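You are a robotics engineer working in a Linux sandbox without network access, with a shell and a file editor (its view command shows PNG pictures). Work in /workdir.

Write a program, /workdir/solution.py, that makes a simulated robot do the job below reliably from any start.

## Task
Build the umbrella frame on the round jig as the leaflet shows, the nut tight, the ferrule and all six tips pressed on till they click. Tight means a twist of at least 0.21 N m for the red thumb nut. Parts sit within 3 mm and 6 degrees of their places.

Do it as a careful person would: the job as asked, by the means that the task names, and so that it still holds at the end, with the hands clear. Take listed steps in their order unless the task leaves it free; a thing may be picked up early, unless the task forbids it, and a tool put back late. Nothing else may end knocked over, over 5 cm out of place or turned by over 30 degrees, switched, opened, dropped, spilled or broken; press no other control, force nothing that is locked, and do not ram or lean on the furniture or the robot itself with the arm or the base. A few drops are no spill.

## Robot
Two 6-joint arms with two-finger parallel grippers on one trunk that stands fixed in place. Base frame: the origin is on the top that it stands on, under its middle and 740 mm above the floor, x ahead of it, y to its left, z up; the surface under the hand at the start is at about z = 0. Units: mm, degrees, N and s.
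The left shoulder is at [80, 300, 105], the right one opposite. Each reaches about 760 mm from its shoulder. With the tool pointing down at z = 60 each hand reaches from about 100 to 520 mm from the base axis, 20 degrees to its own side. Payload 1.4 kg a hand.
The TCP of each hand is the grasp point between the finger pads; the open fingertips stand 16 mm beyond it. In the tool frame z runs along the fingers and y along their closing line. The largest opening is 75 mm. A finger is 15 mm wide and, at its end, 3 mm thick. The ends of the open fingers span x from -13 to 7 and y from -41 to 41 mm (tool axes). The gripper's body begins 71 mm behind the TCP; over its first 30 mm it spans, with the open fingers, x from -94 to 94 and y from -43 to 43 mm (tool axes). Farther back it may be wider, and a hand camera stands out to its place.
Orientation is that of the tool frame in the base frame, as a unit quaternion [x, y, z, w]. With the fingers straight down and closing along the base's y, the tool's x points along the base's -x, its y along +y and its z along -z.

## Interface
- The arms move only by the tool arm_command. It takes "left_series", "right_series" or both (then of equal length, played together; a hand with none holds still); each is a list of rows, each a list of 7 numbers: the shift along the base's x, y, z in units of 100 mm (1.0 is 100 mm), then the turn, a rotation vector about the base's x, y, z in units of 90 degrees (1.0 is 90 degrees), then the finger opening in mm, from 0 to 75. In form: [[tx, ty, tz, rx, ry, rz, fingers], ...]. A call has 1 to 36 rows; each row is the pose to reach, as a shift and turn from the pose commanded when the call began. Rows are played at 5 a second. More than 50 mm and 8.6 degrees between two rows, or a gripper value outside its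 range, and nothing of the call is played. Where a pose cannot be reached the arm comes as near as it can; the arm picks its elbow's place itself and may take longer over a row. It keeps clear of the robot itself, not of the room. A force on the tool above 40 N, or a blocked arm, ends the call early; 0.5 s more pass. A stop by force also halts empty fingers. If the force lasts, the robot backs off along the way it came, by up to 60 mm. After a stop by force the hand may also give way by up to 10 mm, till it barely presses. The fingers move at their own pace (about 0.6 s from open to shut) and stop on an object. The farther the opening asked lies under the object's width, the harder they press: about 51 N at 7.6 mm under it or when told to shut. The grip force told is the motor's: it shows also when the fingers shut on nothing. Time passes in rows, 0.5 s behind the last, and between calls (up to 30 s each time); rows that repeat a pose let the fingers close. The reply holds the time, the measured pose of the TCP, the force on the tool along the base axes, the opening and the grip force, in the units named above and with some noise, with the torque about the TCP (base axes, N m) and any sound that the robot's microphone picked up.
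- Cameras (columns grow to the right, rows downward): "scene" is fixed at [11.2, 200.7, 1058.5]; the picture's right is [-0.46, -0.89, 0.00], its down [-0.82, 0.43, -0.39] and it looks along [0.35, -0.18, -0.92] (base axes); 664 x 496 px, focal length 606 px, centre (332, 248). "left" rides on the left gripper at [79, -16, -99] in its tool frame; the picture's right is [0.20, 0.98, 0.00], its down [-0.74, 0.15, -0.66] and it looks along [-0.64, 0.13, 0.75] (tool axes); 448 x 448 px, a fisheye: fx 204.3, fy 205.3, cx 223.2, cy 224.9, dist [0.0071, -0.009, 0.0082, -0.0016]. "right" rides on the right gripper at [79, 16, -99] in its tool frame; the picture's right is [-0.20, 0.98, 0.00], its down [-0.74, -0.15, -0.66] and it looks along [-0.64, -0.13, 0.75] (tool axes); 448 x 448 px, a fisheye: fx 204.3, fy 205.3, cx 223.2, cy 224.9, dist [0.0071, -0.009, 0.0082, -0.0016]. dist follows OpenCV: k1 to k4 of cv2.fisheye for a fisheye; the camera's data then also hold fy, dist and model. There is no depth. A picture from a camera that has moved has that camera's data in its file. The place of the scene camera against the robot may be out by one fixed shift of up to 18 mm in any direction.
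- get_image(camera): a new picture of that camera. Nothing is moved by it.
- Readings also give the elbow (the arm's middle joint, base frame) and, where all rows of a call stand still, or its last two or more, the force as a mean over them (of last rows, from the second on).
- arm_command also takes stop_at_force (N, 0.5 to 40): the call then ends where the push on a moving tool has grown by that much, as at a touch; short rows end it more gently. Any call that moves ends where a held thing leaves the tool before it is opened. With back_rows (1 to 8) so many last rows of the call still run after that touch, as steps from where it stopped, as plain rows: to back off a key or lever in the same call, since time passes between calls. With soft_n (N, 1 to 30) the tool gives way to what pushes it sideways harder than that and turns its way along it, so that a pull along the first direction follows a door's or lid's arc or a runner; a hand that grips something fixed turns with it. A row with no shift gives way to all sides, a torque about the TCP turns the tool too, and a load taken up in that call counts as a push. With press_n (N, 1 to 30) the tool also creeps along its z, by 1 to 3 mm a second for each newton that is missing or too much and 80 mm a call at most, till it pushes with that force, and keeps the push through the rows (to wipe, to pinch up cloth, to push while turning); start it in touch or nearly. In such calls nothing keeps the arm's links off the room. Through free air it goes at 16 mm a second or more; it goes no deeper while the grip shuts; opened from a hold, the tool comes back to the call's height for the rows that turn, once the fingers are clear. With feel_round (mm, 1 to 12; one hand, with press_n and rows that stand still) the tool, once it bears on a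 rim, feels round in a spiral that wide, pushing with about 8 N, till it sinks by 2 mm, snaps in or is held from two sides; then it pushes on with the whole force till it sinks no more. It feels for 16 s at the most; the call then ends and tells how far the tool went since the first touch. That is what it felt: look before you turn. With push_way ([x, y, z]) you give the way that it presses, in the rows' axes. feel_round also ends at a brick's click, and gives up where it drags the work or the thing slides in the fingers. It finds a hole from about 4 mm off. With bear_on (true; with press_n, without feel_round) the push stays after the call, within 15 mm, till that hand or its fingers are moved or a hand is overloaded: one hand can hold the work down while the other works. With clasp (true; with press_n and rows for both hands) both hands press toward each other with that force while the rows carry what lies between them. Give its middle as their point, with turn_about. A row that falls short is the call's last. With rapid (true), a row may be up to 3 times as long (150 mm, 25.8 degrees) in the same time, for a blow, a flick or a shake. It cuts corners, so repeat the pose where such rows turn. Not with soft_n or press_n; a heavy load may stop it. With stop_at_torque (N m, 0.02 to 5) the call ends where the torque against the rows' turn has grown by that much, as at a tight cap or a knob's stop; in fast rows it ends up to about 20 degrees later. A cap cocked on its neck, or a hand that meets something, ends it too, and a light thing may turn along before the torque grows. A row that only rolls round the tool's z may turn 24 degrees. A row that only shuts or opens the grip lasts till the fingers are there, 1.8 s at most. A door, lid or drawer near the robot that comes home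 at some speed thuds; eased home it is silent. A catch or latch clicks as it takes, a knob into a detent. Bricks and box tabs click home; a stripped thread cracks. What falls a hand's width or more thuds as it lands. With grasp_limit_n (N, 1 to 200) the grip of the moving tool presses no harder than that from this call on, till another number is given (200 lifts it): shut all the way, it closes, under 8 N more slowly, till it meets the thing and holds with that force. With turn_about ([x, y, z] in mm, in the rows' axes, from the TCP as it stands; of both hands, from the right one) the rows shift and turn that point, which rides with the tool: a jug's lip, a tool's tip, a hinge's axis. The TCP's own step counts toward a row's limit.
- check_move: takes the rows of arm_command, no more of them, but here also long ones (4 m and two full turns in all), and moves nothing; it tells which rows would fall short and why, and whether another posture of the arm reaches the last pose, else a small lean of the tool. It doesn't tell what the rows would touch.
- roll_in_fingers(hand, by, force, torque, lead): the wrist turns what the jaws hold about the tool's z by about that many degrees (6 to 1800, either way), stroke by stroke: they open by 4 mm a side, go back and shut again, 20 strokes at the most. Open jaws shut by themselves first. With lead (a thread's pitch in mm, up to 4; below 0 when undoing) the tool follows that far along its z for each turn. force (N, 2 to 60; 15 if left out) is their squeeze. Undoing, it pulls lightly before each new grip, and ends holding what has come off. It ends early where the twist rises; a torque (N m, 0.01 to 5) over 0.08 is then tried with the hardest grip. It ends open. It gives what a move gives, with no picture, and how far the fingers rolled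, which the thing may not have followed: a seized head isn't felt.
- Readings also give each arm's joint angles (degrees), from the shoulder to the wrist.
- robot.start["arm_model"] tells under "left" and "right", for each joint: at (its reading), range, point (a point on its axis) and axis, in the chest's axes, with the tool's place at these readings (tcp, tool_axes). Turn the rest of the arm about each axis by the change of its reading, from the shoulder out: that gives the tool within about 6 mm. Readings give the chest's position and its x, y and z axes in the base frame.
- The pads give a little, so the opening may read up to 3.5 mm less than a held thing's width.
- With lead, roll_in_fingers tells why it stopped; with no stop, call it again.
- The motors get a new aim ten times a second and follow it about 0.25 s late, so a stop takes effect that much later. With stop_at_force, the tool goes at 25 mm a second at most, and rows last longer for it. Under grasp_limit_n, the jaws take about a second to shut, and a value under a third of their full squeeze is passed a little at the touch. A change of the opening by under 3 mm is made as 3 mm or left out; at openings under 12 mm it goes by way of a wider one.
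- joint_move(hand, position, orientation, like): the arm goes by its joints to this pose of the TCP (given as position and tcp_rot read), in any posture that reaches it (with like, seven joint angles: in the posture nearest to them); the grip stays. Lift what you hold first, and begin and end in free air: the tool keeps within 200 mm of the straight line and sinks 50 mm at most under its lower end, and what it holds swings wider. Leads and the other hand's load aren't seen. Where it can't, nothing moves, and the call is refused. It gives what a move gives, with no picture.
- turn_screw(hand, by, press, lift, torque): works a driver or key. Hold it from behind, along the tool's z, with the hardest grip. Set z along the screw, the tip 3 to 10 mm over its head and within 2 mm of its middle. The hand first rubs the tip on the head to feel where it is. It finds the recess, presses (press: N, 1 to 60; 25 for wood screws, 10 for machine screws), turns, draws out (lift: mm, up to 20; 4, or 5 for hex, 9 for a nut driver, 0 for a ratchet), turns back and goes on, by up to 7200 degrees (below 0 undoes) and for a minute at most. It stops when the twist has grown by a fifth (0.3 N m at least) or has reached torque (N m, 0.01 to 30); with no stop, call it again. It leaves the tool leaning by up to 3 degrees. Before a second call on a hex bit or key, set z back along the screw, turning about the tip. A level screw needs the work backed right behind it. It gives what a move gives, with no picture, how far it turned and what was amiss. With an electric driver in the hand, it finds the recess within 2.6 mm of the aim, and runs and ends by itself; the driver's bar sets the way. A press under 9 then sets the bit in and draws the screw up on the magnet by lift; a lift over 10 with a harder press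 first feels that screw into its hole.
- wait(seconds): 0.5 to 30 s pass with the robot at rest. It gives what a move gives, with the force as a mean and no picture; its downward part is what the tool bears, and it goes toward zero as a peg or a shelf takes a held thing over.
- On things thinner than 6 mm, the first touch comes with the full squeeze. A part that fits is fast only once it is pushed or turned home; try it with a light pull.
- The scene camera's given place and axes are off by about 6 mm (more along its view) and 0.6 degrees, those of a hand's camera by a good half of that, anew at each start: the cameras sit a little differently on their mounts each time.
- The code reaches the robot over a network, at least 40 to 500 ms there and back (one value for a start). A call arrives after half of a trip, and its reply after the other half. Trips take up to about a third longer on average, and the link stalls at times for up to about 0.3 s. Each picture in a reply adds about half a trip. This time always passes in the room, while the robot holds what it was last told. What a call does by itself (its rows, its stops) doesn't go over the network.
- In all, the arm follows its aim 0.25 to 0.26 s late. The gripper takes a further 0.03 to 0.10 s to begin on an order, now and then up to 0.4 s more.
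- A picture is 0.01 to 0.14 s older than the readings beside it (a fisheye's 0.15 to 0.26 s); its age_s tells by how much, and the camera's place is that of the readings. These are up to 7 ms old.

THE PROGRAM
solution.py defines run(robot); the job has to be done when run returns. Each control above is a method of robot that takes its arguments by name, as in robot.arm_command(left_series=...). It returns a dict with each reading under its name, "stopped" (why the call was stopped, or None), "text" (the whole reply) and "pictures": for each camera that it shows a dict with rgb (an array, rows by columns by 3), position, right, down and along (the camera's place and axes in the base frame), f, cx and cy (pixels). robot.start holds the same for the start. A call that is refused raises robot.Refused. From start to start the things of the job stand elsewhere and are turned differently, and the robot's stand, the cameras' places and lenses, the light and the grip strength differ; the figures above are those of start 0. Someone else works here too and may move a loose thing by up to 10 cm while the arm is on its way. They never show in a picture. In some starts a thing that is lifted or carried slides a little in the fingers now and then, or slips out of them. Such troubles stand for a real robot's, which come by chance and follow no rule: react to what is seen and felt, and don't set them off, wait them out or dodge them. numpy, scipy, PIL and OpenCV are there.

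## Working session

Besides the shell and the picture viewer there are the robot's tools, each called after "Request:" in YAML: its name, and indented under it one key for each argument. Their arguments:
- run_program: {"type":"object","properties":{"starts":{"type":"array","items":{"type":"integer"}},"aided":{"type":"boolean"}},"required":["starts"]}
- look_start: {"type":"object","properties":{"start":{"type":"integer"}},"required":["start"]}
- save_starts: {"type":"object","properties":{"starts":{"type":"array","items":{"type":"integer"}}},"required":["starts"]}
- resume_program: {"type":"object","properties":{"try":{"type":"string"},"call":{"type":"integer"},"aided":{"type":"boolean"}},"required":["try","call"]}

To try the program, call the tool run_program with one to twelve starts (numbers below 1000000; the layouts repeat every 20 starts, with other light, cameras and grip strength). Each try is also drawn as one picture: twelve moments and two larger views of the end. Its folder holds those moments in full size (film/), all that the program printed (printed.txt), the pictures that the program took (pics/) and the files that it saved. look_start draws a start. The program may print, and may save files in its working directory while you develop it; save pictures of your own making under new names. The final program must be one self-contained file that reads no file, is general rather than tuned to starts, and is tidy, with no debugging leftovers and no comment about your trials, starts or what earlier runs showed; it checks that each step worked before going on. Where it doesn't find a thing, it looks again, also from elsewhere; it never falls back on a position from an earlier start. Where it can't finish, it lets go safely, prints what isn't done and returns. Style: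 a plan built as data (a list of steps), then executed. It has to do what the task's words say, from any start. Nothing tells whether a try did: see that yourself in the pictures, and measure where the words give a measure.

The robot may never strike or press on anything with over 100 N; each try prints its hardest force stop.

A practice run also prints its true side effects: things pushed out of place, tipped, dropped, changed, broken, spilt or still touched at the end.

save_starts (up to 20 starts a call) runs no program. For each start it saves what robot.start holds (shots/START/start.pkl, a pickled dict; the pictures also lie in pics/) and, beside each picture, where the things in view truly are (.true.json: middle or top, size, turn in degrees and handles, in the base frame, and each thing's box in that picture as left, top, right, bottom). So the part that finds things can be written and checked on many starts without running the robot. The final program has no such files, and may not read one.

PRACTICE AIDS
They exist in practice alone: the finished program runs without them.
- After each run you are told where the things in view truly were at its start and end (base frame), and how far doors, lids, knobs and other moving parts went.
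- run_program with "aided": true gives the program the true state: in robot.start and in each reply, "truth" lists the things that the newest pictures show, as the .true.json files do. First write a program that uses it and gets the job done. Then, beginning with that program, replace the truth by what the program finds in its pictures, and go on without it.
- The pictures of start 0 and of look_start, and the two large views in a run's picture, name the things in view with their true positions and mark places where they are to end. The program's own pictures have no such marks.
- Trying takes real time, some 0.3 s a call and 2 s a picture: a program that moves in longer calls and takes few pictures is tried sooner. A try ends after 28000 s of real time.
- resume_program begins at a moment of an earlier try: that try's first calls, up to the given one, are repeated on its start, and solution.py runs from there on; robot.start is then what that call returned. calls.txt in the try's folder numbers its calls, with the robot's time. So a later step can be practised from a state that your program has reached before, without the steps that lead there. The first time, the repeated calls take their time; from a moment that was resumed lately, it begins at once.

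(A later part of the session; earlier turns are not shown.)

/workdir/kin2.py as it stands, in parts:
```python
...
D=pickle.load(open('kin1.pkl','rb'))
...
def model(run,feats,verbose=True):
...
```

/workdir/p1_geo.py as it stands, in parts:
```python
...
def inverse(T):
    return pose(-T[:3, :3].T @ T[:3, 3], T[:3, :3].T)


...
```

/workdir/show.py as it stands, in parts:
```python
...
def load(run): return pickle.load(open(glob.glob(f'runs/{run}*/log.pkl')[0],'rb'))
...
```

```bash
cd /workdir; export OMP_NUM_THREADS=1; timeout 200 python3 -c "
from kin2 import *
for run,h in (('008_start0','right'),('008_start18','left')):
    rows,o=model(run,lambda r:np.c_[np.eye(6),np.diag(r['t'])[:,1:]],False)
    prev=None
    for (hh,r),d in zip(rows,o):
        if hh==h and abs(d[3:]).max()>.35: print(r['i'],r['q'],r['t'],d,'%.2f'%r['m'])
# small steps
L=load('008_start0')
for h in ('left','right'):
    R=D['008_start0',h][34:]
    W0=inverse(R[0]['T']); 
    M=inverse(R[0]['tool'])@R[0]['given']
    Tj=R[1]['given']@R[1]['T']
    print(h)
    for r in R[1:]:
        t=Tj@inverse(r['T'])@inverse(M); print(r['tool'][:3,3]-R[1]['tool'][:3,3],t[:3,3]-R[1]['tool'][:3,3],r['q']) if h=='right' else None
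"
```

```text
008_start0 rms L [1.02 0.7  1.07 0.13 0.14 0.13] R [0.57 0.97 0.82 0.14 0.45 0.15] scale 2.41 z 0.38
185 [ 84.5 -22.6 112.7  74.2 130.1  32.2] [ 0.    2.2   5.57  0.38 -0.33  0.01] [-0.24 -2.06  2.47  0.18  2.27  0.08] 0.65
187 [ 68.5 -23.  105.5  67.1 116.5  23.3] [ 0.    2.31  5.74  0.76 -0.21  0.  ] [-1.02  0.83 -0.45 -0.32 -0.1   0.37] 0.84
008_start18 rms L [0.61 0.55 0.72 0.59 0.14 0.12] R [0.36 0.71 0.23 0.09 0.06 0.12] scale 2.39 z 3.80
71 [  4.5 -24.6 128.8  63.9  78.9 -11.3] [ 0.    1.99  5.64  0.3   0.1  -0.  ] [ 0.67 -1.23  2.46  2.54  0.33 -0.13] 0.61
87 [  7.2 -22.7 127.9  61.8  81.  -11.6] [ 0.    2.29  5.67  0.33  0.08 -0.  ] [ 0.24 -1.29  2.35  2.48  0.36 -0.08] 0.61
left
right
[0. 0. 0.] [-0.28  0.13 -0.25] [40.4  7.2 84.9 60.3 89.6 -0.5]
[1.2 0.6 0.8] [0.71 0.97 0.61] [40.4  7.4 84.6 60.3 89.6 -0.6]
[1.2 0.7 0.9] [0.71 0.94 0.68] [40.4  7.4 84.5 60.3 89.6 -0.5]
[2.4 1.8 1. ] [2.11 1.89 0.86] [40.4  7.7 84.2 60.3 89.6 -0.6]
[3.4 1.9 1.2] [2.62 2.36 1.02] [40.3  7.8 84.  60.3 89.6 -0.6]
[3.3 2.  1.3] [2.68 2.31 1.07] [40.3  7.8 84.  60.3 89.6 -0.6]
[3.  2.2 1.3] [2.65 2.28 1.05] [40.4  7.8 84.  60.3 89.6 -0.6]
[1.9 2.3 0.1] [ 2.1   1.75 -0.37] [40.5  7.8 84.3 60.3 89.6 -0.5]
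[1.5 2.4 0.4] [ 1.97  1.8  -0.06] [40.5  7.7 84.3 60.3 89.6 -0.4]
[ 0.4  2.1 -0.6] [ 1.19  1.58 -1.12] [40.6  7.7 84.5 60.3 89.6 -0.4]
[ 0.   2.6 -0.7] [ 0.66  1.99 -1.26] [40.7  7.7 84.5 60.3 89.7 -0.3]
[-0.4  3.4 -0.8] [ 0.19  2.74 -1.13] [40.9  7.7 84.5 60.3 89.8 -0.1]
[-1.   4.3 -0.8] [-0.58  3.45 -1.15] [41.1  7.7 84.5 60.3 89.9  0. ]
[-1.2  4.9 -0.7] [-1.04  4.3  -0.88] [41.2  7.7 84.4 60.3 90.   0.1]
[-1.7  5.5  0.2] [-1.21  4.93 -0.18] [41.4  7.7 84.3 60.3 90.   0.3]
[-1.2  5.1  0.1] [-1.14  4.97 -0.19] [41.2  7.7 84.3 60.3 90.   0.2]
[-1.3  5.2  0.1] [-1.08  5.03 -0.1 ] [41.3  7.7 84.3 60.3 90.   0.2]
[-0.8  4.9  0.5] [-1.14  5.03 -0.12] [41.1  7.7 84.3 60.3 90.   0.2]
[-0.5  3.9  0.3] [-1.01  4.62 -0.02] [41.   7.6 84.4 60.3 90.   0.1]
[0.1 3.2 0.4] [-0.82  3.81  0.24] [41.   7.5 84.4 60.3 90.   0. ]
[0.1 3.1 0.3] [-0.85  3.78  0.2 ] [40.9  7.5 84.4 60.3 90.   0. ]
[-0.7  2.8  0.9] [-1.26  3.15  0.53] [40.9  7.6 84.3 60.6 90.   0. ]
[-1.1  2.6  0.9] [-1.53  2.95  0.58] [40.9  7.5 84.3 60.7 90.   0. ]
[-1.1  3.   3. ] [-1.18  3.11  2.63] [41.   7.5 83.8 61.  90.   0. ]
[-1.   2.3  3.9] [-1.37  2.83  3.7 ] [40.9  7.5 83.6 61.2 90.   0. ]
[-0.8  2.2  3.9] [-1.28  2.72  3.68] [40.9  7.6 83.6 61.2 90.   0. ]
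[-0.9  1.8  2. ] [-1.51  2.41  1.8 ] [40.8  7.5 84.1 60.9 90.  -0.1]
[-1.   2.3  1.4] [-1.47  2.49  0.97] [40.9  7.5 84.3 60.8 90.   0. ]
[-0.5  2.2  1.1] [-1.17  2.56  0.76] [40.8  7.5 84.3 60.6 90.  -0.1]
[-0.7  1.8 -0.4] [-1.28  2.51 -1.02] [40.8  7.4 84.8 60.3 90.  -0.1]
```

```bash
cd /workdir; ls; cat build.sh; cat kin.py
```

```text
build.sh
cam0.py
dev.py
ex.py
fing.py
jig0.py
jig1.py
kin.py
kin0.py
kin1.pkl
kin1.py
kin2.py
montage.py
p1_geo.py
p2_fit.py
pics
runs
shots
show.py
solution.py
start0
t1.py
v
#!/bin/bash
# usage: [ALARM=s] build.sh file... ; concatenates into solution.py, dropping local imports; adds a watchdog unless ALARM=0
cat "$@" | ALARM=${ALARM:-900} python3 -c "
import sys,re,os
out=[];skip=False
for l in sys.stdin:
    if l.startswith(\"if __name__\"): skip=True; continue
    if skip and (l.startswith(' ') or not l.strip()): continue
    skip=False
    if re.match(r'from (kin|ex|p\d\w*) import',l): continue
    out.append(l)
a=int(os.environ['ALARM'])
if a: out.append('''

import signal as _signal
def _late(*a): raise SystemExit('watchdog')
_signal.signal(_signal.SIGALRM,_late); _signal.alarm(%d)
'''%a)
open('/workdir/solution.py','w').write(''.join(out))"
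import numpy as np
from scipy.spatial.transform import Rotation as Rot
def Rx(a):
    c,s=np.cos(np.radians(a)),np.sin(np.radians(a)); return np.array([[1,0,0],[0,c,-s],[0,s,c]])
def Ry(a):
    c,s=np.cos(np.radians(a)),np.sin(np.radians(a)); return np.array([[c,0,s],[0,1,0],[-s,0,c]])
def Rz(a):
    c,s=np.cos(np.radians(a)),np.sin(np.radians(a)); return np.array([[c,-s,0],[s,c,0],[0,0,1]])
DOWN=np.diag([-1.,1,-1])
SIDE={'left':-1,'right':1}
LIM=np.array([[-148,173],[-88,118],[2,175],[-88,88],[2,178],[-118,118]],float)
def fk(hand,q,full=False):
    s=SIDE[hand]
    R1=Rz(s*q[0]); S=np.array([60,-300*s,105.])+R1@[20,0,0]
    E=S+R1@Ry(q[1])@[0,0,264]; a3=q[1]+q[2]-90
    J=E+R1@Ry(a3)@[245,0,60]; a4=a3+q[3]-90
    W=J+R1@Ry(a4)@[0,0,-74]
    R6=R1@Ry(a4)@Rx(-s*(q[4]-90))@Rz(-s*q[5])
    p=W+R6@[-44,0,-166.3]
    if full: return p,R6@DOWN,(S,E,J,W)
    return p,R6@DOWN
def wrap(a): return (a+180)%360-180
def ik(hand,p,R):
    s=SIDE[hand]
    R6=R@DOWN
    W=np.asarray(p)-R6@[-44,0,-166.3]
    d=W-[60,-300*s,105.]
    az=np.degrees(np.arctan2(d[1],d[0]))
    M=Rz(-az)@R6
    z=M[:,2]
    b=np.degrees(np.arcsin(np.clip(-z[1],-1,1)))
    a4=np.degrees(np.arctan2(z[0],z[2]))
    N=(Ry(a4)@Rx(b)).T@M
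    c=np.degrees(np.arctan2(N[1,0],N[0,0]))
    J=np.array([np.hypot(d[0],d[1])-20,0,d[2]])+Ry(a4)@[0,0,74]
    L1,L2=264,np.hypot(245,60); D=np.hypot(J[0],J[2])
    if D>L1+L2-1 or D<30: return None
    q2=np.degrees(np.arctan2(J[0],J[2])-np.arccos((L1**2+D**2-L2**2)/(2*L1*D)))
    F=J-Ry(q2)@[0,0,264]
    a3=np.degrees(np.arctan2(60,245)-np.arctan2(F[2],F[0]))
    return np.array([s*az,q2,wrap(a3-q2+90),wrap(a4-a3+90),90-s*b,-s*c])
def margin(q):
    if q is None: return -99
    return min((q-LIM[:,0]).min(),(LIM[:,1]-q).min())
if __name__=='__main__':
    import pickle
    np.set_printoptions(precision=1,suppress=True,linewidth=160)
    d=pickle.load(open('shots/7/start.pkl','rb'))
    for h in SIDE:
        q=np.delete(d[h+'_joint angles'],2); p,R=fk(h,q); print(p,d[h+'_position'],ik(h,p,R),q)
        q=np.array([20,30,70,40,60,50.]); print(ik(h,*fk(h,q)))
    print('min outward tilt needed, rows z, cols r (roll 0 / roll 90)')
    rs=range(100,700,50)
    print('    ',*['%7d'%r for r in rs])
    for z in [10,40,70,100,120,140,160,180,200,230,260]:
        row=[]
        for r in rs:
            o=[]
            for roll in (0,90):
                t=next((t for t in range(0,91) if margin(ik('right',[60+r,-300,z],Ry(-t)@Rz(roll)@DOWN))>0),-1); o.append(t)
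            row.append('%3d/%3d'%tuple(o))
        print('%4d'%z,*row)
```

```bash
cd /workdir; cat p1_geo.py p2_fit.py
```

```text
import numpy as np
import cv2
from scipy.optimize import least_squares
from scipy.spatial import ConvexHull
from scipy.spatial.transform import Rotation

X, Y, Z = np.eye(3)


# ---------------------------------------------------------------- poses

def unit(v):
    v = np.asarray(v, float)
    return v / np.maximum(np.linalg.norm(v, axis=-1, keepdims=True), 1e-12)


def wrap(angle, period=360.0):
    return (angle + period / 2) % period - period / 2


def heading(v):
    return np.degrees(np.arctan2(v[1], v[0]))


def angle_between(a, b):
    return np.degrees(np.arccos(np.clip(unit(a) @ unit(b), -1, 1)))


def pose(position=(0, 0, 0), rotation=None):
    T = np.eye(4)
    T[:3, 3] = position
    if rotation is not None:
        T[:3, :3] = rotation
    return T


def shift(x=0.0, y=0.0, z=0.0):
    return pose((x, y, z))


def turn(vector):
    """The turn by a rotation vector in degrees."""
    return pose(rotation=cv2.Rodrigues(np.radians(np.asarray(vector, float)))[0])


def turn_vector(T):
    return Rotation.from_matrix(T[:3, :3]).as_rotvec(degrees=True)


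def nudge(x):
    """A small motion: three shifts in mm, three turns in degrees."""
    T = turn(x[3:6])
    T[:3, 3] = x[:3]
    return T


def inverse(T):
    return pose(-T[:3, :3].T @ T[:3, 3], T[:3, :3].T)


def place(T, points):
    return np.asarray(points, float) @ T[:3, :3].T + T[:3, 3]


# ---------------------------------------------------------------- pictures

class Picture:
    """A picture with its lens; `given` is the camera pose that came with it."""

    def __init__(self, data):
        self.rgb = np.asarray(data["rgb"])
        u, _, v = np.linalg.svd(np.array([data["right"], data["down"], data["along"]], float).T)
        self.given = pose(data["position"], u @ v)
        self.pose = self.given
        self.focal = np.array([data["f"], data.get("fy", data["f"])], float)
        self.centre = np.array([data["cx"], data["cy"]], float)
        self.dist = data.get("dist")
        self.tone = self.rgb.astype(np.float32)

    def _bend(self, angle):
        a, k = angle * angle, self.dist
        return 1 + a * (k[0] + a * (k[1] + a * (k[2] + a * k[3])))

    def pixels(self, points):
        """Pixels of points in the camera's frame."""
        if self.dist is None:
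            return points[..., :2] / np.maximum(points[..., 2:], 1e-3) * self.focal + self.centre
        r = np.hypot(points[..., 0], points[..., 1]) + 1e-9
        angle = np.arctan2(r, points[..., 2])
        return points[..., :2] * (angle * self._bend(angle) / r)[..., None] * self.focal + self.centre

    def rays(self, pixels):
        """Unit rays of pixels in the camera's frame."""
        m = (np.asarray(pixels, float) - self.centre) / self.focal
        if self.dist is None:
            return unit(np.concatenate([m, np.ones_like(m[..., :1])], -1))
        r = np.linalg.norm(m, axis=-1) + 1e-9
        angle = r
        for _ in range(3):
            angle = r / self._bend(angle)
        return np.concatenate([m * (np.sin(angle) / r)[..., None], np.cos(angle)[..., None]], -1)

    def project(self, points):
        return self.pixels(place(inverse(self.pose), points))

    def on_plane(self, pixels, height):
        rays = self.rays(pixels) @ self.pose[:3, :3].T
        return self.pose[:3, 3] + rays * (height - self.pose[2, 3]) / np.minimum(rays[..., 2:], -1e-3)

    def inside(self, pixels, border=3.0):
        rows, columns = self.rgb.shape[:2]
        ok = ((pixels[..., 0] > border) & (pixels[..., 0] < columns - 1 - border)
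              & (pixels[..., 1] > border) & (pixels[..., 1] < rows - 1 - border))
        if self.dist is not None:
            ok &= np.linalg.norm(pixels - self.centre, axis=-1) < columns / 2 - border
        return ok

    def read(self, pixels, layer=None, how=cv2.INTER_LINEAR):
        pixels = np.asarray(pixels, np.float32)
        return cv2.remap(self.tone if layer is None else layer, pixels[..., 0], pixels[..., 1], how,
                         borderMode=cv2.BORDER_REPLICATE)


# ---------------------------------------------------------------- shapes

def polygon(sides, across, z, phase=0.0):
    """Corners of a regular polygon, `across` wide over its flats; a flat faces `phase`."""
    a = np.radians(phase + (np.arange(sides) + 0.5) * 360 / sides)
    r = across / 2 / np.cos(np.pi / sides)
    return np.c_[r * np.cos(a), r * np.sin(a), np.full(sides, float(z))]


def corners(xs, ys, zs):
    return np.array([(x, y, z) for x in xs for y in ys for z in zs], float)


def hull_planes(points):
    planes = ConvexHull(points).equations
    return planes[np.unique(planes.round(4), axis=0, return_index=True)[1]]


class Shape:
    """A rigid thing as a camera sees it: samples of its sharp edges, round sides that make an
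    outline, and convex solids that hide what lies behind them."""

    def __init__(self):
        self.edges = np.zeros((0, 4, 3))
        self.tags = np.zeros(0, "U12")
        self.sides = []
        self.solids = []

    def _add(self, tag, point, tangent, normal_a, normal_b):
        rows = np.stack(np.broadcast_arrays(point, tangent, normal_a, normal_b), 1)
        self.edges = np.concatenate([self.edges, rows])
        self.tags = np.concatenate([self.tags, np.full(len(rows), tag)])
        return self

    def line(self, tag, a, b, normal_a, normal_b, count):
        a, b = np.asarray(a, float), np.asarray(b, float)
        along = ((np.arange(count) + 1) / (count + 1))[:, None]
        return self._add(tag, a + (b - a) * along, unit(b - a), unit(normal_a), unit(normal_b))

    def outline(self, tag, points, up, count, hole=False):
        """The edges of a flat face whose corners run anticlockwise about its normal `up`."""
        for a, b in zip(points, np.roll(points, -1, 0)):
            self.line(tag, a, b, up, up if hole else np.cross(b - a, up), count)
        return self

    def ring(self, tag, radius, z, face, count, hole=False):
        """A circular edge between a face that looks up (1) or down (-1) and a round side."""
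        a = np.arange(count) * 2 * np.pi / count
        out = np.c_[np.cos(a), np.sin(a), 0 * a]
        return self._add(tag, radius * out + z * Z, np.cross(Z, out), face * Z, face * Z if hole else out)

    def side(self, tag, r0, z0, r1, z1, count):
        self.sides.append((tag, np.eye(4), r0, z0, r1, z1, count))
        return self

    def solid(self, points):
        points = np.asarray(points, float)
        middle = (points.max(0) + points.min(0)) / 2
        self.solids.append((hull_planes(points), middle, np.linalg.norm(points - middle, axis=1).max()))
        return self

    def round_solid(self, r0, z0, r1, z1, sides=16):
        shrink = 2 * np.cos(np.pi / sides)
        return self.solid(np.r_[polygon(sides, r0 * shrink, z0), polygon(sides, r1 * shrink, z1)])

    def cylinder(self, tag, radius, z0, z1, count, ends=(-1, 1)):
        for face in ends:
            self.ring(tag, radius, z1 if face > 0 else z0, face, count)
        self.side(tag, radius, z0, radius, z1, max(1, int((z1 - z0) / 3 + 0.37)))
        return self.round_solid(radius, z0, radius, z1, 16 if radius < 40 else 48)

    def prism(self, tag, base, height, count, upright=2, ends=(-1, 1)):
        top = base + height * Z
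        if 1 in ends:
            self.outline(tag, top, Z, count)
        if -1 in ends:
            self.outline(tag, base[::-1], -Z, count)
        for before, here, after in zip(np.roll(base, 1, 0), base, np.roll(base, -1, 0)):
            self.line(tag, here, here + height * Z, np.cross(here - before, Z), np.cross(after - here, Z), upright)
        return self.solid(np.r_[base, top])

    def join(self, other, T=np.eye(4)):
        R = T[:3, :3]
        edges = other.edges @ R.T
        edges[:, 0] += T[:3, 3]
        self.edges = np.concatenate([self.edges, edges])
        self.tags = np.concatenate([self.tags, other.tags])
        self.sides += [(tag, T @ frame, *rest) for tag, frame, *rest in other.sides]
        for planes, middle, radius in other.solids:
            normals = planes[:, :3] @ R.T
            self.solids.append((np.c_[normals, planes[:, 3] - normals @ T[:3, 3]], place(T, middle), radius))
        return self

    def samples(self, eye):
        """Edge points, their tangents, outward normals (zero on creases), tags and whether they
        face an eye that is given in the shape's frame."""
        point, tangent, a, b = self.edges.transpose(1, 0, 2)
        view = unit(eye - point)
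        fa, fb = (a * view).sum(1), (b * view).sum(1)
        outward = np.where((np.minimum(fa, fb) < 0.02)[:, None], a + b, 0.0)
        out = [(point, tangent, outward, self.tags, np.maximum(fa, fb) > 0.1)]
        for tag, frame, r0, z0, r1, z1, count in self.sides:
            e = place(inverse(frame), eye)
            slope, far = (r1 - r0) / (z1 - z0), np.hypot(e[0], e[1]) + 1e-9
            cosine = (r0 + slope * (e[2] - z0)) / far
            s = np.tile((np.arange(count) + 0.5) / count, 2)
            a = np.arctan2(e[1], e[0]) + np.repeat([-1, 1], count) * np.arccos(np.clip(cosine, -1, 1))
            radial = np.c_[np.cos(a), np.sin(a), 0 * a]
            points = radial * (r0 + (r1 - r0) * s)[:, None] + np.outer(z0 + (z1 - z0) * s, Z)
            R = frame[:3, :3].T
            out.append((place(frame, points), unit(radial * slope + Z) @ R, radial @ R,
                        np.full(2 * count, tag), np.full(2 * count, abs(cosine) < 0.9)))
        return [np.concatenate(column) for column in zip(*out)]

    def hides(self, eye, points, grow=-0.25):
        """Which points lie behind one of the solids, all in the shape's frame."""
        hidden = np.zeros(len(points), bool)
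        reach = np.linalg.norm(points - eye, axis=1)
        rays = (points - eye) / reach[:, None]
        for planes, middle, radius in self.solids:
            along = rays @ (middle - eye)
            near = np.flatnonzero((((middle - eye) ** 2).sum() - along ** 2 < (radius + 2 * abs(grow)) ** 2)
                                  & (along - radius < reach) & ~hidden)
            if len(near):
                start = planes[:, :3] @ eye + planes[:, 3] - grow
                rate = rays[near] @ planes[:, :3].T
                crossing = -start / np.where(abs(rate) < 1e-9, 1e-9, rate)
                enter = np.where(rate < 0, crossing, 0).max(1)
                leave = np.where(rate >= 0, crossing, np.inf).min(1)
                hidden[near] = enter < np.minimum(leave, reach[near] - 0.3)
        return hidden
from p1_geo import *


# ---------------------------------------------------------------- fitting shapes to pictures

class Sight:
    """One shape in one picture. `locate(x)` gives its pose in the camera's frame for the unknowns x;
    `blockers` are (shape, locate) pairs that may hide it; `tags` picks and weights its edges."""

    STEP = 0.5

    def __init__(self, picture, shape, locate, blockers=(), tags=None):
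        self.picture, self.shape, self.locate = picture, shape, locate
        self.blockers, self.wanted = blockers, tags

    def select(self, x):
        T = self.locate(x)
        eye = inverse(T)[:3, 3]
        points, tangents, outward, tags, ok = self.shape.samples(eye)
        if self.wanted is not None:
            ok &= np.isin(tags, list(self.wanted))
        seen = place(T, points)
        ok &= self.picture.inside(self.picture.pixels(seen)) & (seen[:, 2] > 5)
        index = np.flatnonzero(ok)
        index = index[~self.shape.hides(eye, points[index])]
        for shape, locate, grow in self.blockers:
            back = inverse(locate(x))
            index = index[~shape.hides(back[:3, 3], place(back, seen[index]), grow)]
        pixels = self.picture.pixels(seen[index])
        run = self.picture.pixels(place(T, points[index] + 0.1 * tangents[index])) - pixels
        normals = unit(run[:, ::-1] * [1, -1])
        away = self.picture.pixels(place(T, points[index] + 0.1 * outward[index])) - pixels
        normals[(away * normals).sum(1) < 0] *= -1
        self.index, self.points, self.tags = index, points[index], tags[index]
        self.pixels, self.normals = pixels, normals
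        self.is_outline = outward[index].any(1)
        self.weights = np.array([1.0 if self.wanted is None else self.wanted[t] for t in self.tags])
        return len(index)

    def search(self, x, reach):
        """Finds the three likeliest edges across each sample, within `reach` pixels."""
        if not self.select(x):
            self.found = self.strength = np.zeros((0, 3))
            return
        steps = np.arange(-reach - 1.5, reach + 1.6, self.STEP)
        line = self.pixels[:, None] + steps[:, None] * self.normals[:, None]
        beside = self.normals[:, None, ::-1] * [1, -1]
        profile = sum(self.picture.read(line + k * beside, how=cv2.INTER_CUBIC) for k in (-1, 0, 1)) / 3
        slope = (profile[:, 4:] + profile[:, 3:-1] - profile[:, 1:-3] - profile[:, :-4]) / 3
        level = profile[:, 2:-2].mean(2)
        slope = np.sqrt((slope ** 2).sum(2) + 3 * ((slope - slope.mean(2, keepdims=True)) ** 2).sum(2))
        before, here, after = slope[:, :-2], slope[:, 1:-1], slope[:, 2:]
        strength = np.where((here >= before) & (here > after), here / (level[:, 1:-1] + 40), 0)
        offset = steps[3:-3] + self.STEP * 0.5 * (before - after) / np.minimum(before - 2 * here + after, -1e-6)
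        best = np.argsort(-strength, 1)[:, :3]
        self.found = np.take_along_axis(offset, best, 1)
        strength = np.take_along_axis(strength, best, 1)
        self.strength = np.clip((strength - 0.035) / 0.1, 0, 1) * np.sqrt(strength / (strength[:, :1] + 1e-9))

    def offsets(self, x):
        moved = self.picture.pixels(place(self.locate(x), self.points)) - self.pixels
        return (moved * self.normals).sum(1)

    def misses(self, x, scale):
        """Distance of each sample from its likeliest edge, and the trust in that edge."""
        miss = self.offsets(x)[:, None] - self.found
        trust = self.strength / (1 + (miss / scale) ** 2) ** 2
        best = trust.argmax(1)[:, None]
        self.miss = np.take_along_axis(miss, best, 1)[:, 0]
        self.trust = np.take_along_axis(trust, best, 1)[:, 0]
        return self.miss, self.trust * self.weights

    def match(self, *tags):
        """The share of the expected edges that the last fit found in place."""
        chosen = np.isin(self.tags, tags) if tags else np.ones(len(self.tags), bool)
        return float((self.trust[chosen] > 0.12).sum() / max(chosen.sum(), 4))


def fit(sights, sigma, reaches=(6, 3, 2), start=None, noise=1.0):
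    """Fits unknowns that are zero within `sigma` beforehand; returns them and their covariance."""
    sigma = np.asarray(sigma, float)
    x = np.zeros(len(sigma)) if start is None else np.array(start, float)
    for reach in reaches:
        for sight in sights:
            sight.search(x, reach)
        slopes = [np.array([(s.offsets(x + d) - s.offsets(x)) / 0.01 for d in np.eye(len(x)) * 0.01]).T
                  for s in sights]
        for scale in np.geomspace(reach * 0.7, max(reach * 0.25, 0.7), 5):
            hessian, gradient = np.diag(sigma ** -2), x / sigma ** 2
            for sight, slope in zip(sights, slopes):
                miss, trust = sight.misses(x, scale)
                weighted = slope.T * trust / max(noise, scale) ** 2
                hessian, gradient = hessian + weighted @ slope, gradient + weighted @ miss
            x = x - np.linalg.solve(hessian, gradient)
    for sight in sights:
        sight.misses(x, 0.8)
    return x, np.linalg.inv(hessian)
```

```bash
cd /workdir; cat dev.py jig0.py fing.py ex.py show.py
```

```text
from p1_geo import *
from show import load,pics
from montage import montage
import pickle
np.set_printoptions(precision=2,suppress=True,linewidth=170)
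def P_(run): return {i:Picture(p) for i,(c,p) in pics(load(run)).items()}
def save(ims,cols,name='v/a.png'): cv2.imwrite(name,montage([np.ascontiguousarray(i[:,:,::-1]) for i in ims],cols))
def crop(pic,box=None,k=2,gain=1.3):
    if box is None: box=(0,0,pic.rgb.shape[1],330)
    x0,y0,x1,y1=[int(v) for v in box]
    M=np.array([[k,0,-x0*k],[0,k,-y0*k]],float)
    im=cv2.warpAffine(pic.rgb,M,(int((x1-x0)*k),int((y1-y0)*k)),flags=cv2.INTER_CUBIC)
    im=np.ascontiguousarray((255*(im/255.)**(1/gain)).astype(np.uint8))
    def dots(uv,col=(255,0,0),r=1):
        for u,v in np.atleast_2d(uv):
            if abs(u)<5000 and abs(v)<5000: cv2.circle(im,(int(round((u-x0)*k*16)),int(round((v-y0)*k*16))),int(r*16),col,-1,cv2.LINE_AA,4)
    return im,dots
def visible(pic,shape,T):
    """T: shape in camera"""
    eye=inverse(T)[:3,3]; p,t,o,tag,ok=shape.samples(eye); ok=ok&~shape.hides(eye,p)
    return pic.pixels(place(T,p[ok]))
from p2_fit import *
def draw(sights,x=None,box=None,k=2,gain=1.3,r=1):
    pic=sights[0].picture
    if box=='auto':
        u=np.concatenate([s.pixels for s in sights]); c=(u.max(0)+u.min(0))/2; h=(u.max(0)-u.min(0)).max()/2+8
        box=(*(c-h),*(c+h)); k=k/(2*h)
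    im,dots=crop(pic,box,k,gain)
    for s in sights:
        uv=s.pixels+(s.offsets(x)[:,None]*s.normals if x is not None else 0)
        dots(uv[s.trust>0.12],(0,255,255),r); dots(uv[s.trust<=0.12],(255,0,0),r)
    return im
def bundle(views,g,free,make,rounds=(5,3,2,2),sig=(8,8,8,4,4,4),gs=5.0,tags=None,quiet=False):
    """views: dict(pic,T(shape->camera),blockers,sig,arg,group); g: geometry dict. Refines both."""
    groups={}
    for i,v in enumerate(views): groups.setdefault(v.setdefault('group',('v',i)),len(groups))
    for reach in rounds:
        cache={}
        def shapes(arg):
            if arg not in cache: cache[arg]=[make({**g,**({k:g[k]+0.01} if k else {})},*arg) for k in [None]+free]
            return cache[arg]
        n=len(free); N=n+6*len(groups); x=np.zeros(N); data=[]; done=set()
        for v in views:
            v.setdefault('T0',v['T']); S,*SS=shapes(v.get('arg',())); i=groups[v['group']]
            s=Sight(v['pic'],S,lambda y,T=v['T']:T@nudge(y),v.get('blockers',()),tags); s.search(np.zeros(6),reach); v['s']=s
            eye=inverse(v['T'])[:3,3]
            Jg=np.array([((v['pic'].pixels(place(v['T'],s2.samples(eye)[0][s.index]))-s.pixels)*s.normals).sum(1)/0.01 for s2 in SS]).reshape(n,len(s.index)).T
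            Jp=np.array([s.offsets(d)/0.01 for d in np.eye(6)*0.01]).T
            D=inverse(v['T0'])@v['T']
            data.append((s,np.c_[Jg,Jp],np.r_[np.arange(n),n+6*i+np.arange(6)],np.r_[D[:3,3],turn_vector(D)],np.array(v.get('sig',sig),float)*(1e4 if i in done else 1))); done.add(i)
        for scale in np.geomspace(reach*.7,max(reach*.25,.6),6):
            H=np.zeros((N,N)); b=np.zeros(N); H[:n,:n]=np.eye(n)/gs**2; b[:n]=x[:n]/gs**2
            for s,J,ix,d,sg in data:
                m=(J@x[ix])[:,None]-s.found; t=s.strength/(1+(m/scale)**2)**2; k=t.argmax(1)[:,None]
                s.miss=np.take_along_axis(m,k,1)[:,0]; s.trust=np.take_along_axis(t,k,1)[:,0]
                W=J.T*s.trust*s.weights/scale**2; H[np.ix_(ix,ix)]+=W@J; b[ix]+=W@s.miss
                H[ix[n:],ix[n:]]+=sg**-2; b[ix[n:]]+=(d+x[ix[n:]])/sg**2
            x-=np.linalg.solve(H,b)
        for j,k in enumerate(free): g[k]+=x[j]
        for v in views:
            i=groups[v['group']]; v['T']=v['T']@nudge(x[n+6*i:n+6*i+6])
    sd=np.sqrt(np.diag(np.linalg.inv(H)))
    if free and not quiet: print(' '.join('%s=%.2f(%.2f)'%(k,g[k],sd[j]) for j,k in enumerate(free)))
    return g
def report(v):
    d=inverse(v['T0'])@v['T']; s=v['s']
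    return '%s %s match %.2f rms %.2f'%(d[:3,3],turn_vector(d),s.match(),np.sqrt(np.average(s.miss**2,weights=s.trust+1e-9)))
def toolT(r,h): return pose(r[h+'_position'],Rotation.from_quat(r[h+'_tcp_rot']).as_matrix())
def readings(L,i):
    while 'left_position' not in L[i][2]: i-=1
    return L[i][2]
from dev import *
G0=dict(R=115,zt=10,rp=100,pr=5,boss=36,zb=45,fl=24,zf=13,hole=11,fw=14,fd=6,z0=100,z1=105,z2=115,fi=9,fi2=12,bolt=75)
def jig_shape(g):
    s=Shape().cylinder('disc',g['R'],0,g['zt'],180,ends=(1,))
    s.ring('discfoot',g['R'],0,-1,120)
    s.cylinder('flange',g['fl'],g['zt'],g['zf'],36,ends=(1,))
    s.prism('boss',polygon(6,g['boss'],g['zf']),g['zb']-g['zf'],6,6,ends=(1,))
    s.outline('hole',polygon(6,g['hole'],g['zb']),Z,2,hole=True)
    post=Shape().side('post',g['pr'],g['zt']+4,g['pr'],g['z0'],16).round_solid(g['pr'],g['zt'],g['pr'],g['z0'])
    w,d=g['fw'],g['fd']
    prof=np.array([(-w,g['z0']),(w,g['z0']),(w,g['z2']),(g['fi2'],g['z2']),(g['fi'],g['z1']),(-g['fi'],g['z1']),(-g['fi2'],g['z2']),(-w,g['z2'])])
    for sx in (1,-1):
        pts=np.c_[np.full(8,sx*d),prof][::sx]
        for a,b in zip(pts,np.roll(pts,-1,0)):
            n=5 if abs(a[1]-b[1])>12 else 2 if abs(a[2]-b[2])>1 else 0
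            if n: post.line('fork',a,b,sx*X,np.cross(b-a,sx*X),n)
    for sy in (1,-1):
        post.line('fork',(-d,sy*w,g['z2']),(d,sy*w,g['z2']),Z,sy*Y,3)
        post.line('fork',(-d,sy*w,g['z0']),(d,sy*w,g['z0']),-Z,sy*Y,3)
        post.line('forkin',(-d,sy*g['fi'],g['z1']),(d,sy*g['fi'],g['z1']),Z,Z,3)
        post.solid([(x,sy*y,z) for x in (-d,d) for y,z in [(w,g['z1']),(w,g['z2']),(g['fi2'],g['z2']),(g['fi'],g['z1'])]])
    post.solid(corners((-d,d),(-w,w),(g['z0'],g['z1'])))
    for k in range(6): s.join(post,turn(Z*60*k)@shift(g['rp']))
    return s
if __name__=='__main__':
    C=P_('006'); S=jig_shape(G0); ims=[]
    for i in (6,10,12,16):
        c=C[i]; im,dots=crop(c,k=2); dots(visible(c,S,inverse(c.pose)@shift(355,-52)@turn(Z*(30+10)))); ims.append(im)
    save(ims,2)
from dev import *
ZF=[15,8,0,-8,-20,-35,-50]; ZB=[14,7,0,-8,-18,-30]
g={}
for i,z in enumerate(ZF): g[f'fx{i}']=5.5; g[f'fy{i}']=float(np.interp(-z,[-15,3,53],[2,5,23]))
for i,z in enumerate(ZB): g[f'bx{i}']=float(np.interp(-z,[-15,-8,10,37],[-1,-9,-23,-41])); g[f'by{i}']=0.
g['tz']=16.;g['tx']=4.
def make(g,w):
    s=Shape()
    for sy in (1,-1):
        F=[(g[f'fx{i}'],sy*(w/2+g[f'fy{i}']),z) for i,z in enumerate(ZF)]
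        B=[(g[f'bx{i}'],sy*(w/2+g[f'by{i}']),z) for i,z in enumerate(ZB)]
        for a,b in zip(F,F[1:]): s.line('front',a,b,X,sy*Y,5)
        for a,b in zip(B,B[1:]): s.line('back',a,b,-sy*Y,-sy*Y+0.001,4)
        s.line('tip',(g['tx'],sy*(w/2),g['tz']),(g['tx'],sy*(w/2+2.5),g['tz']),X,Z,1)
    return s
def view(pic,r,h,group):
    return dict(pic=pic,T=inverse(pic.given)@toolT(r,h),arg=(float(round(r[h+'_grip_width'])),),group=group,sig=(2,2,2,.3,.3,.3))
if __name__=='__main__':
    views=[]
    for s in range(20):
        d=pickle.load(open(f'shots/{s}/start.pkl','rb'))
        for h in ('left','right'): views.append(view(Picture(d['pictures'][h]),d,h,(s,h)))
    for run,st,ids in (('006',19,(54,60,62,64,66,68)),('004',9,(80,63))):
        L=load(run); P=pics(L)
        for i in ids: views.append(view(Picture(P[i][1]),readings(L,i),P[i][0],(run,P[i][0])))
    bundle(views,g,[],make,(9,6))
    fr=[k for k in g if k not in ('tx',)]
    bundle(views,g,[k for k in fr if k[:2] in('fy','bx','tz')],make,(6,4,3),gs=2)
    bundle(views,g,fr,make,(3,3,2,2,2),gs=1)
    D=np.array([np.r_[(inverse(v['T0'])@v['T'])[:3,3],turn_vector(inverse(v['T0'])@v['T']),v['s'].match()] for v in views[:40]])
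    print(D[::2].mean(0),D[1::2].mean(0),D.std(0),D[:,6].min())
    for v in views[40:]: print(v['arg'],report(v))
    save([draw([views[i]['s']],box=(90,170,370,340),k=2.2,gain=1.6) for i in (0,1,22,40,41,42,43,44,46)],3)
import pickle, time, os
from kin import *
class Ex:
    verbose=False
    def __init__(s,robot):
        s.r=robot; s.last=robot.start; s.log=[('start',{},robot.start)]
        s.cmd={h:s.meas(h) for h in SIDE}; s.grip={h:75 for h in SIDE}
    def meas(s,h):
        return np.array(s.last[h+'_position'],float),Rot.from_quat(s.last[h+'_tcp_rot']).as_matrix()
    def call(s,name,**kw):
        t=time.time(); r=getattr(s.r,name)(**kw)
        s.log.append((name,kw,r))
        if 'left_position' in r: s.last=r
        if r.get('stopped'): print(len(s.log)-1,name,r.get('clock'),r.get('stopped'))
        return r
    def rows(s,h,poses,grip=None,**kw):
        if grip is not None: s.grip[h]=grip
        r=None
        while poses:
            p0,R0=s.cmd[h]; ch,poses=poses[:36],poses[36:]
            rows=[[*map(float,(p-p0)/100),*map(float,Rot.from_matrix(R@R0.T).as_rotvec(degrees=True)/90),s.grip[h]] for p,R in ch]
            r=s.call('arm_command',**{h+'_series':rows},**kw); s.cmd[h]=ch[-1]
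            if r['stopped']:
                s.cmd[h]=s.meas(h); break
        p,R=s.meas(h)
        if s.verbose: print('   ',len(s.log)-1,h,'cmd',s.cmd[h][0].round(1),'err',(p-s.cmd[h][0]).round(1),Rot.from_matrix(R@s.cmd[h][1].T).as_rotvec(degrees=True).round(1),'F',r[h+'_ft_force'],'w',r[h+'_grip_width'])
        return r
    def line(s,h,p,R=None,grip=None,step=30,hold=1,**kw):
        p0,R0=s.cmd[h]; p=np.array(p,float); R=R0 if R is None else R
        v=Rot.from_matrix(R@R0.T).as_rotvec()
        n=int(max(1,np.ceil(np.linalg.norm(p-p0)/step),np.ceil(np.degrees(np.linalg.norm(v))/7)))
        ps=[(p0+(p-p0)*k/n,Rot.from_rotvec(v*k/n).as_matrix()@R0) for k in range(1,n+1)]
        m=min(margin(ik(h,*x)) for x in ps)
        if m<0: print('   margin',m)
        return s.rows(h,ps+ps[-1:]*hold,grip,**kw)
    def pic(s,c): return s.call('get_image',camera=c)
    def save(s,name='log.pkl'): pickle.dump(s.log,open(name,'wb'))
def tool(h,p,tilt=0,roll=0,az=None):
    if az is None: az=np.degrees(np.arctan2(p[1]+300*SIDE[h],p[0]-60))
    return Rz(az)@Ry(-tilt)@Rz(roll)@DOWN
CAM={'left':(np.array([79,-16.5,-99.5]),np.array([[.203,.979,0],[-.738,.153,-.657],[-.643,.133,.754]]).T),
     'right':(np.array([79,16.5,-99.5]),np.array([[-.203,.979,0],[-.738,-.153,-.657],[-.643,-.133,.754]]).T)}
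def jline(e,h,p,R,grip=None,hold=1):
    q0=ik(h,*e.cmd[h]); q1=ik(h,p,R)
    if margin(q1)<0: print('UNREACHABLE',p,q1); return
    n=1
    while True:
        ps=[fk(h,q0+(q1-q0)*k/n) for k in range(n+1)]
        if all(np.linalg.norm(a[0]-b[0])<35 and Rot.from_matrix(a[1]@b[1].T).magnitude()<np.radians(8) for a,b in zip(ps,ps[1:])): break
        n+=1
    return e.rows(h,ps[1:]+ps[-1:]*hold,grip)
import pickle,cv2,numpy as np,sys,glob
from montage import montage
def load(run): return pickle.load(open(glob.glob(f'runs/{run}*/log.pkl')[0],'rb'))
def pics(L):
    out={}
    for i,(n,k,r) in enumerate(L):
        if n=='get_image':
            for c,p in r['pictures'].items(): out[i]=(c,p)
    return out
if __name__=='__main__':
    P=pics(load(sys.argv[1])); a,b=int(sys.argv[2]),int(sys.argv[3])
    ims=[]
    for i,(c,p) in P.items():
        if a<=i<=b:
            im=p['rgb'][:,:,::-1].copy()
            if len(sys.argv)>4: im=im[:int(sys.argv[4])]
            cv2.putText(im,f'{i}{c[0]}',(3,20),0,.7,(0,255,255),2); ims.append(im)
    cv2.imwrite('v/a.png',montage(ims,4))
```

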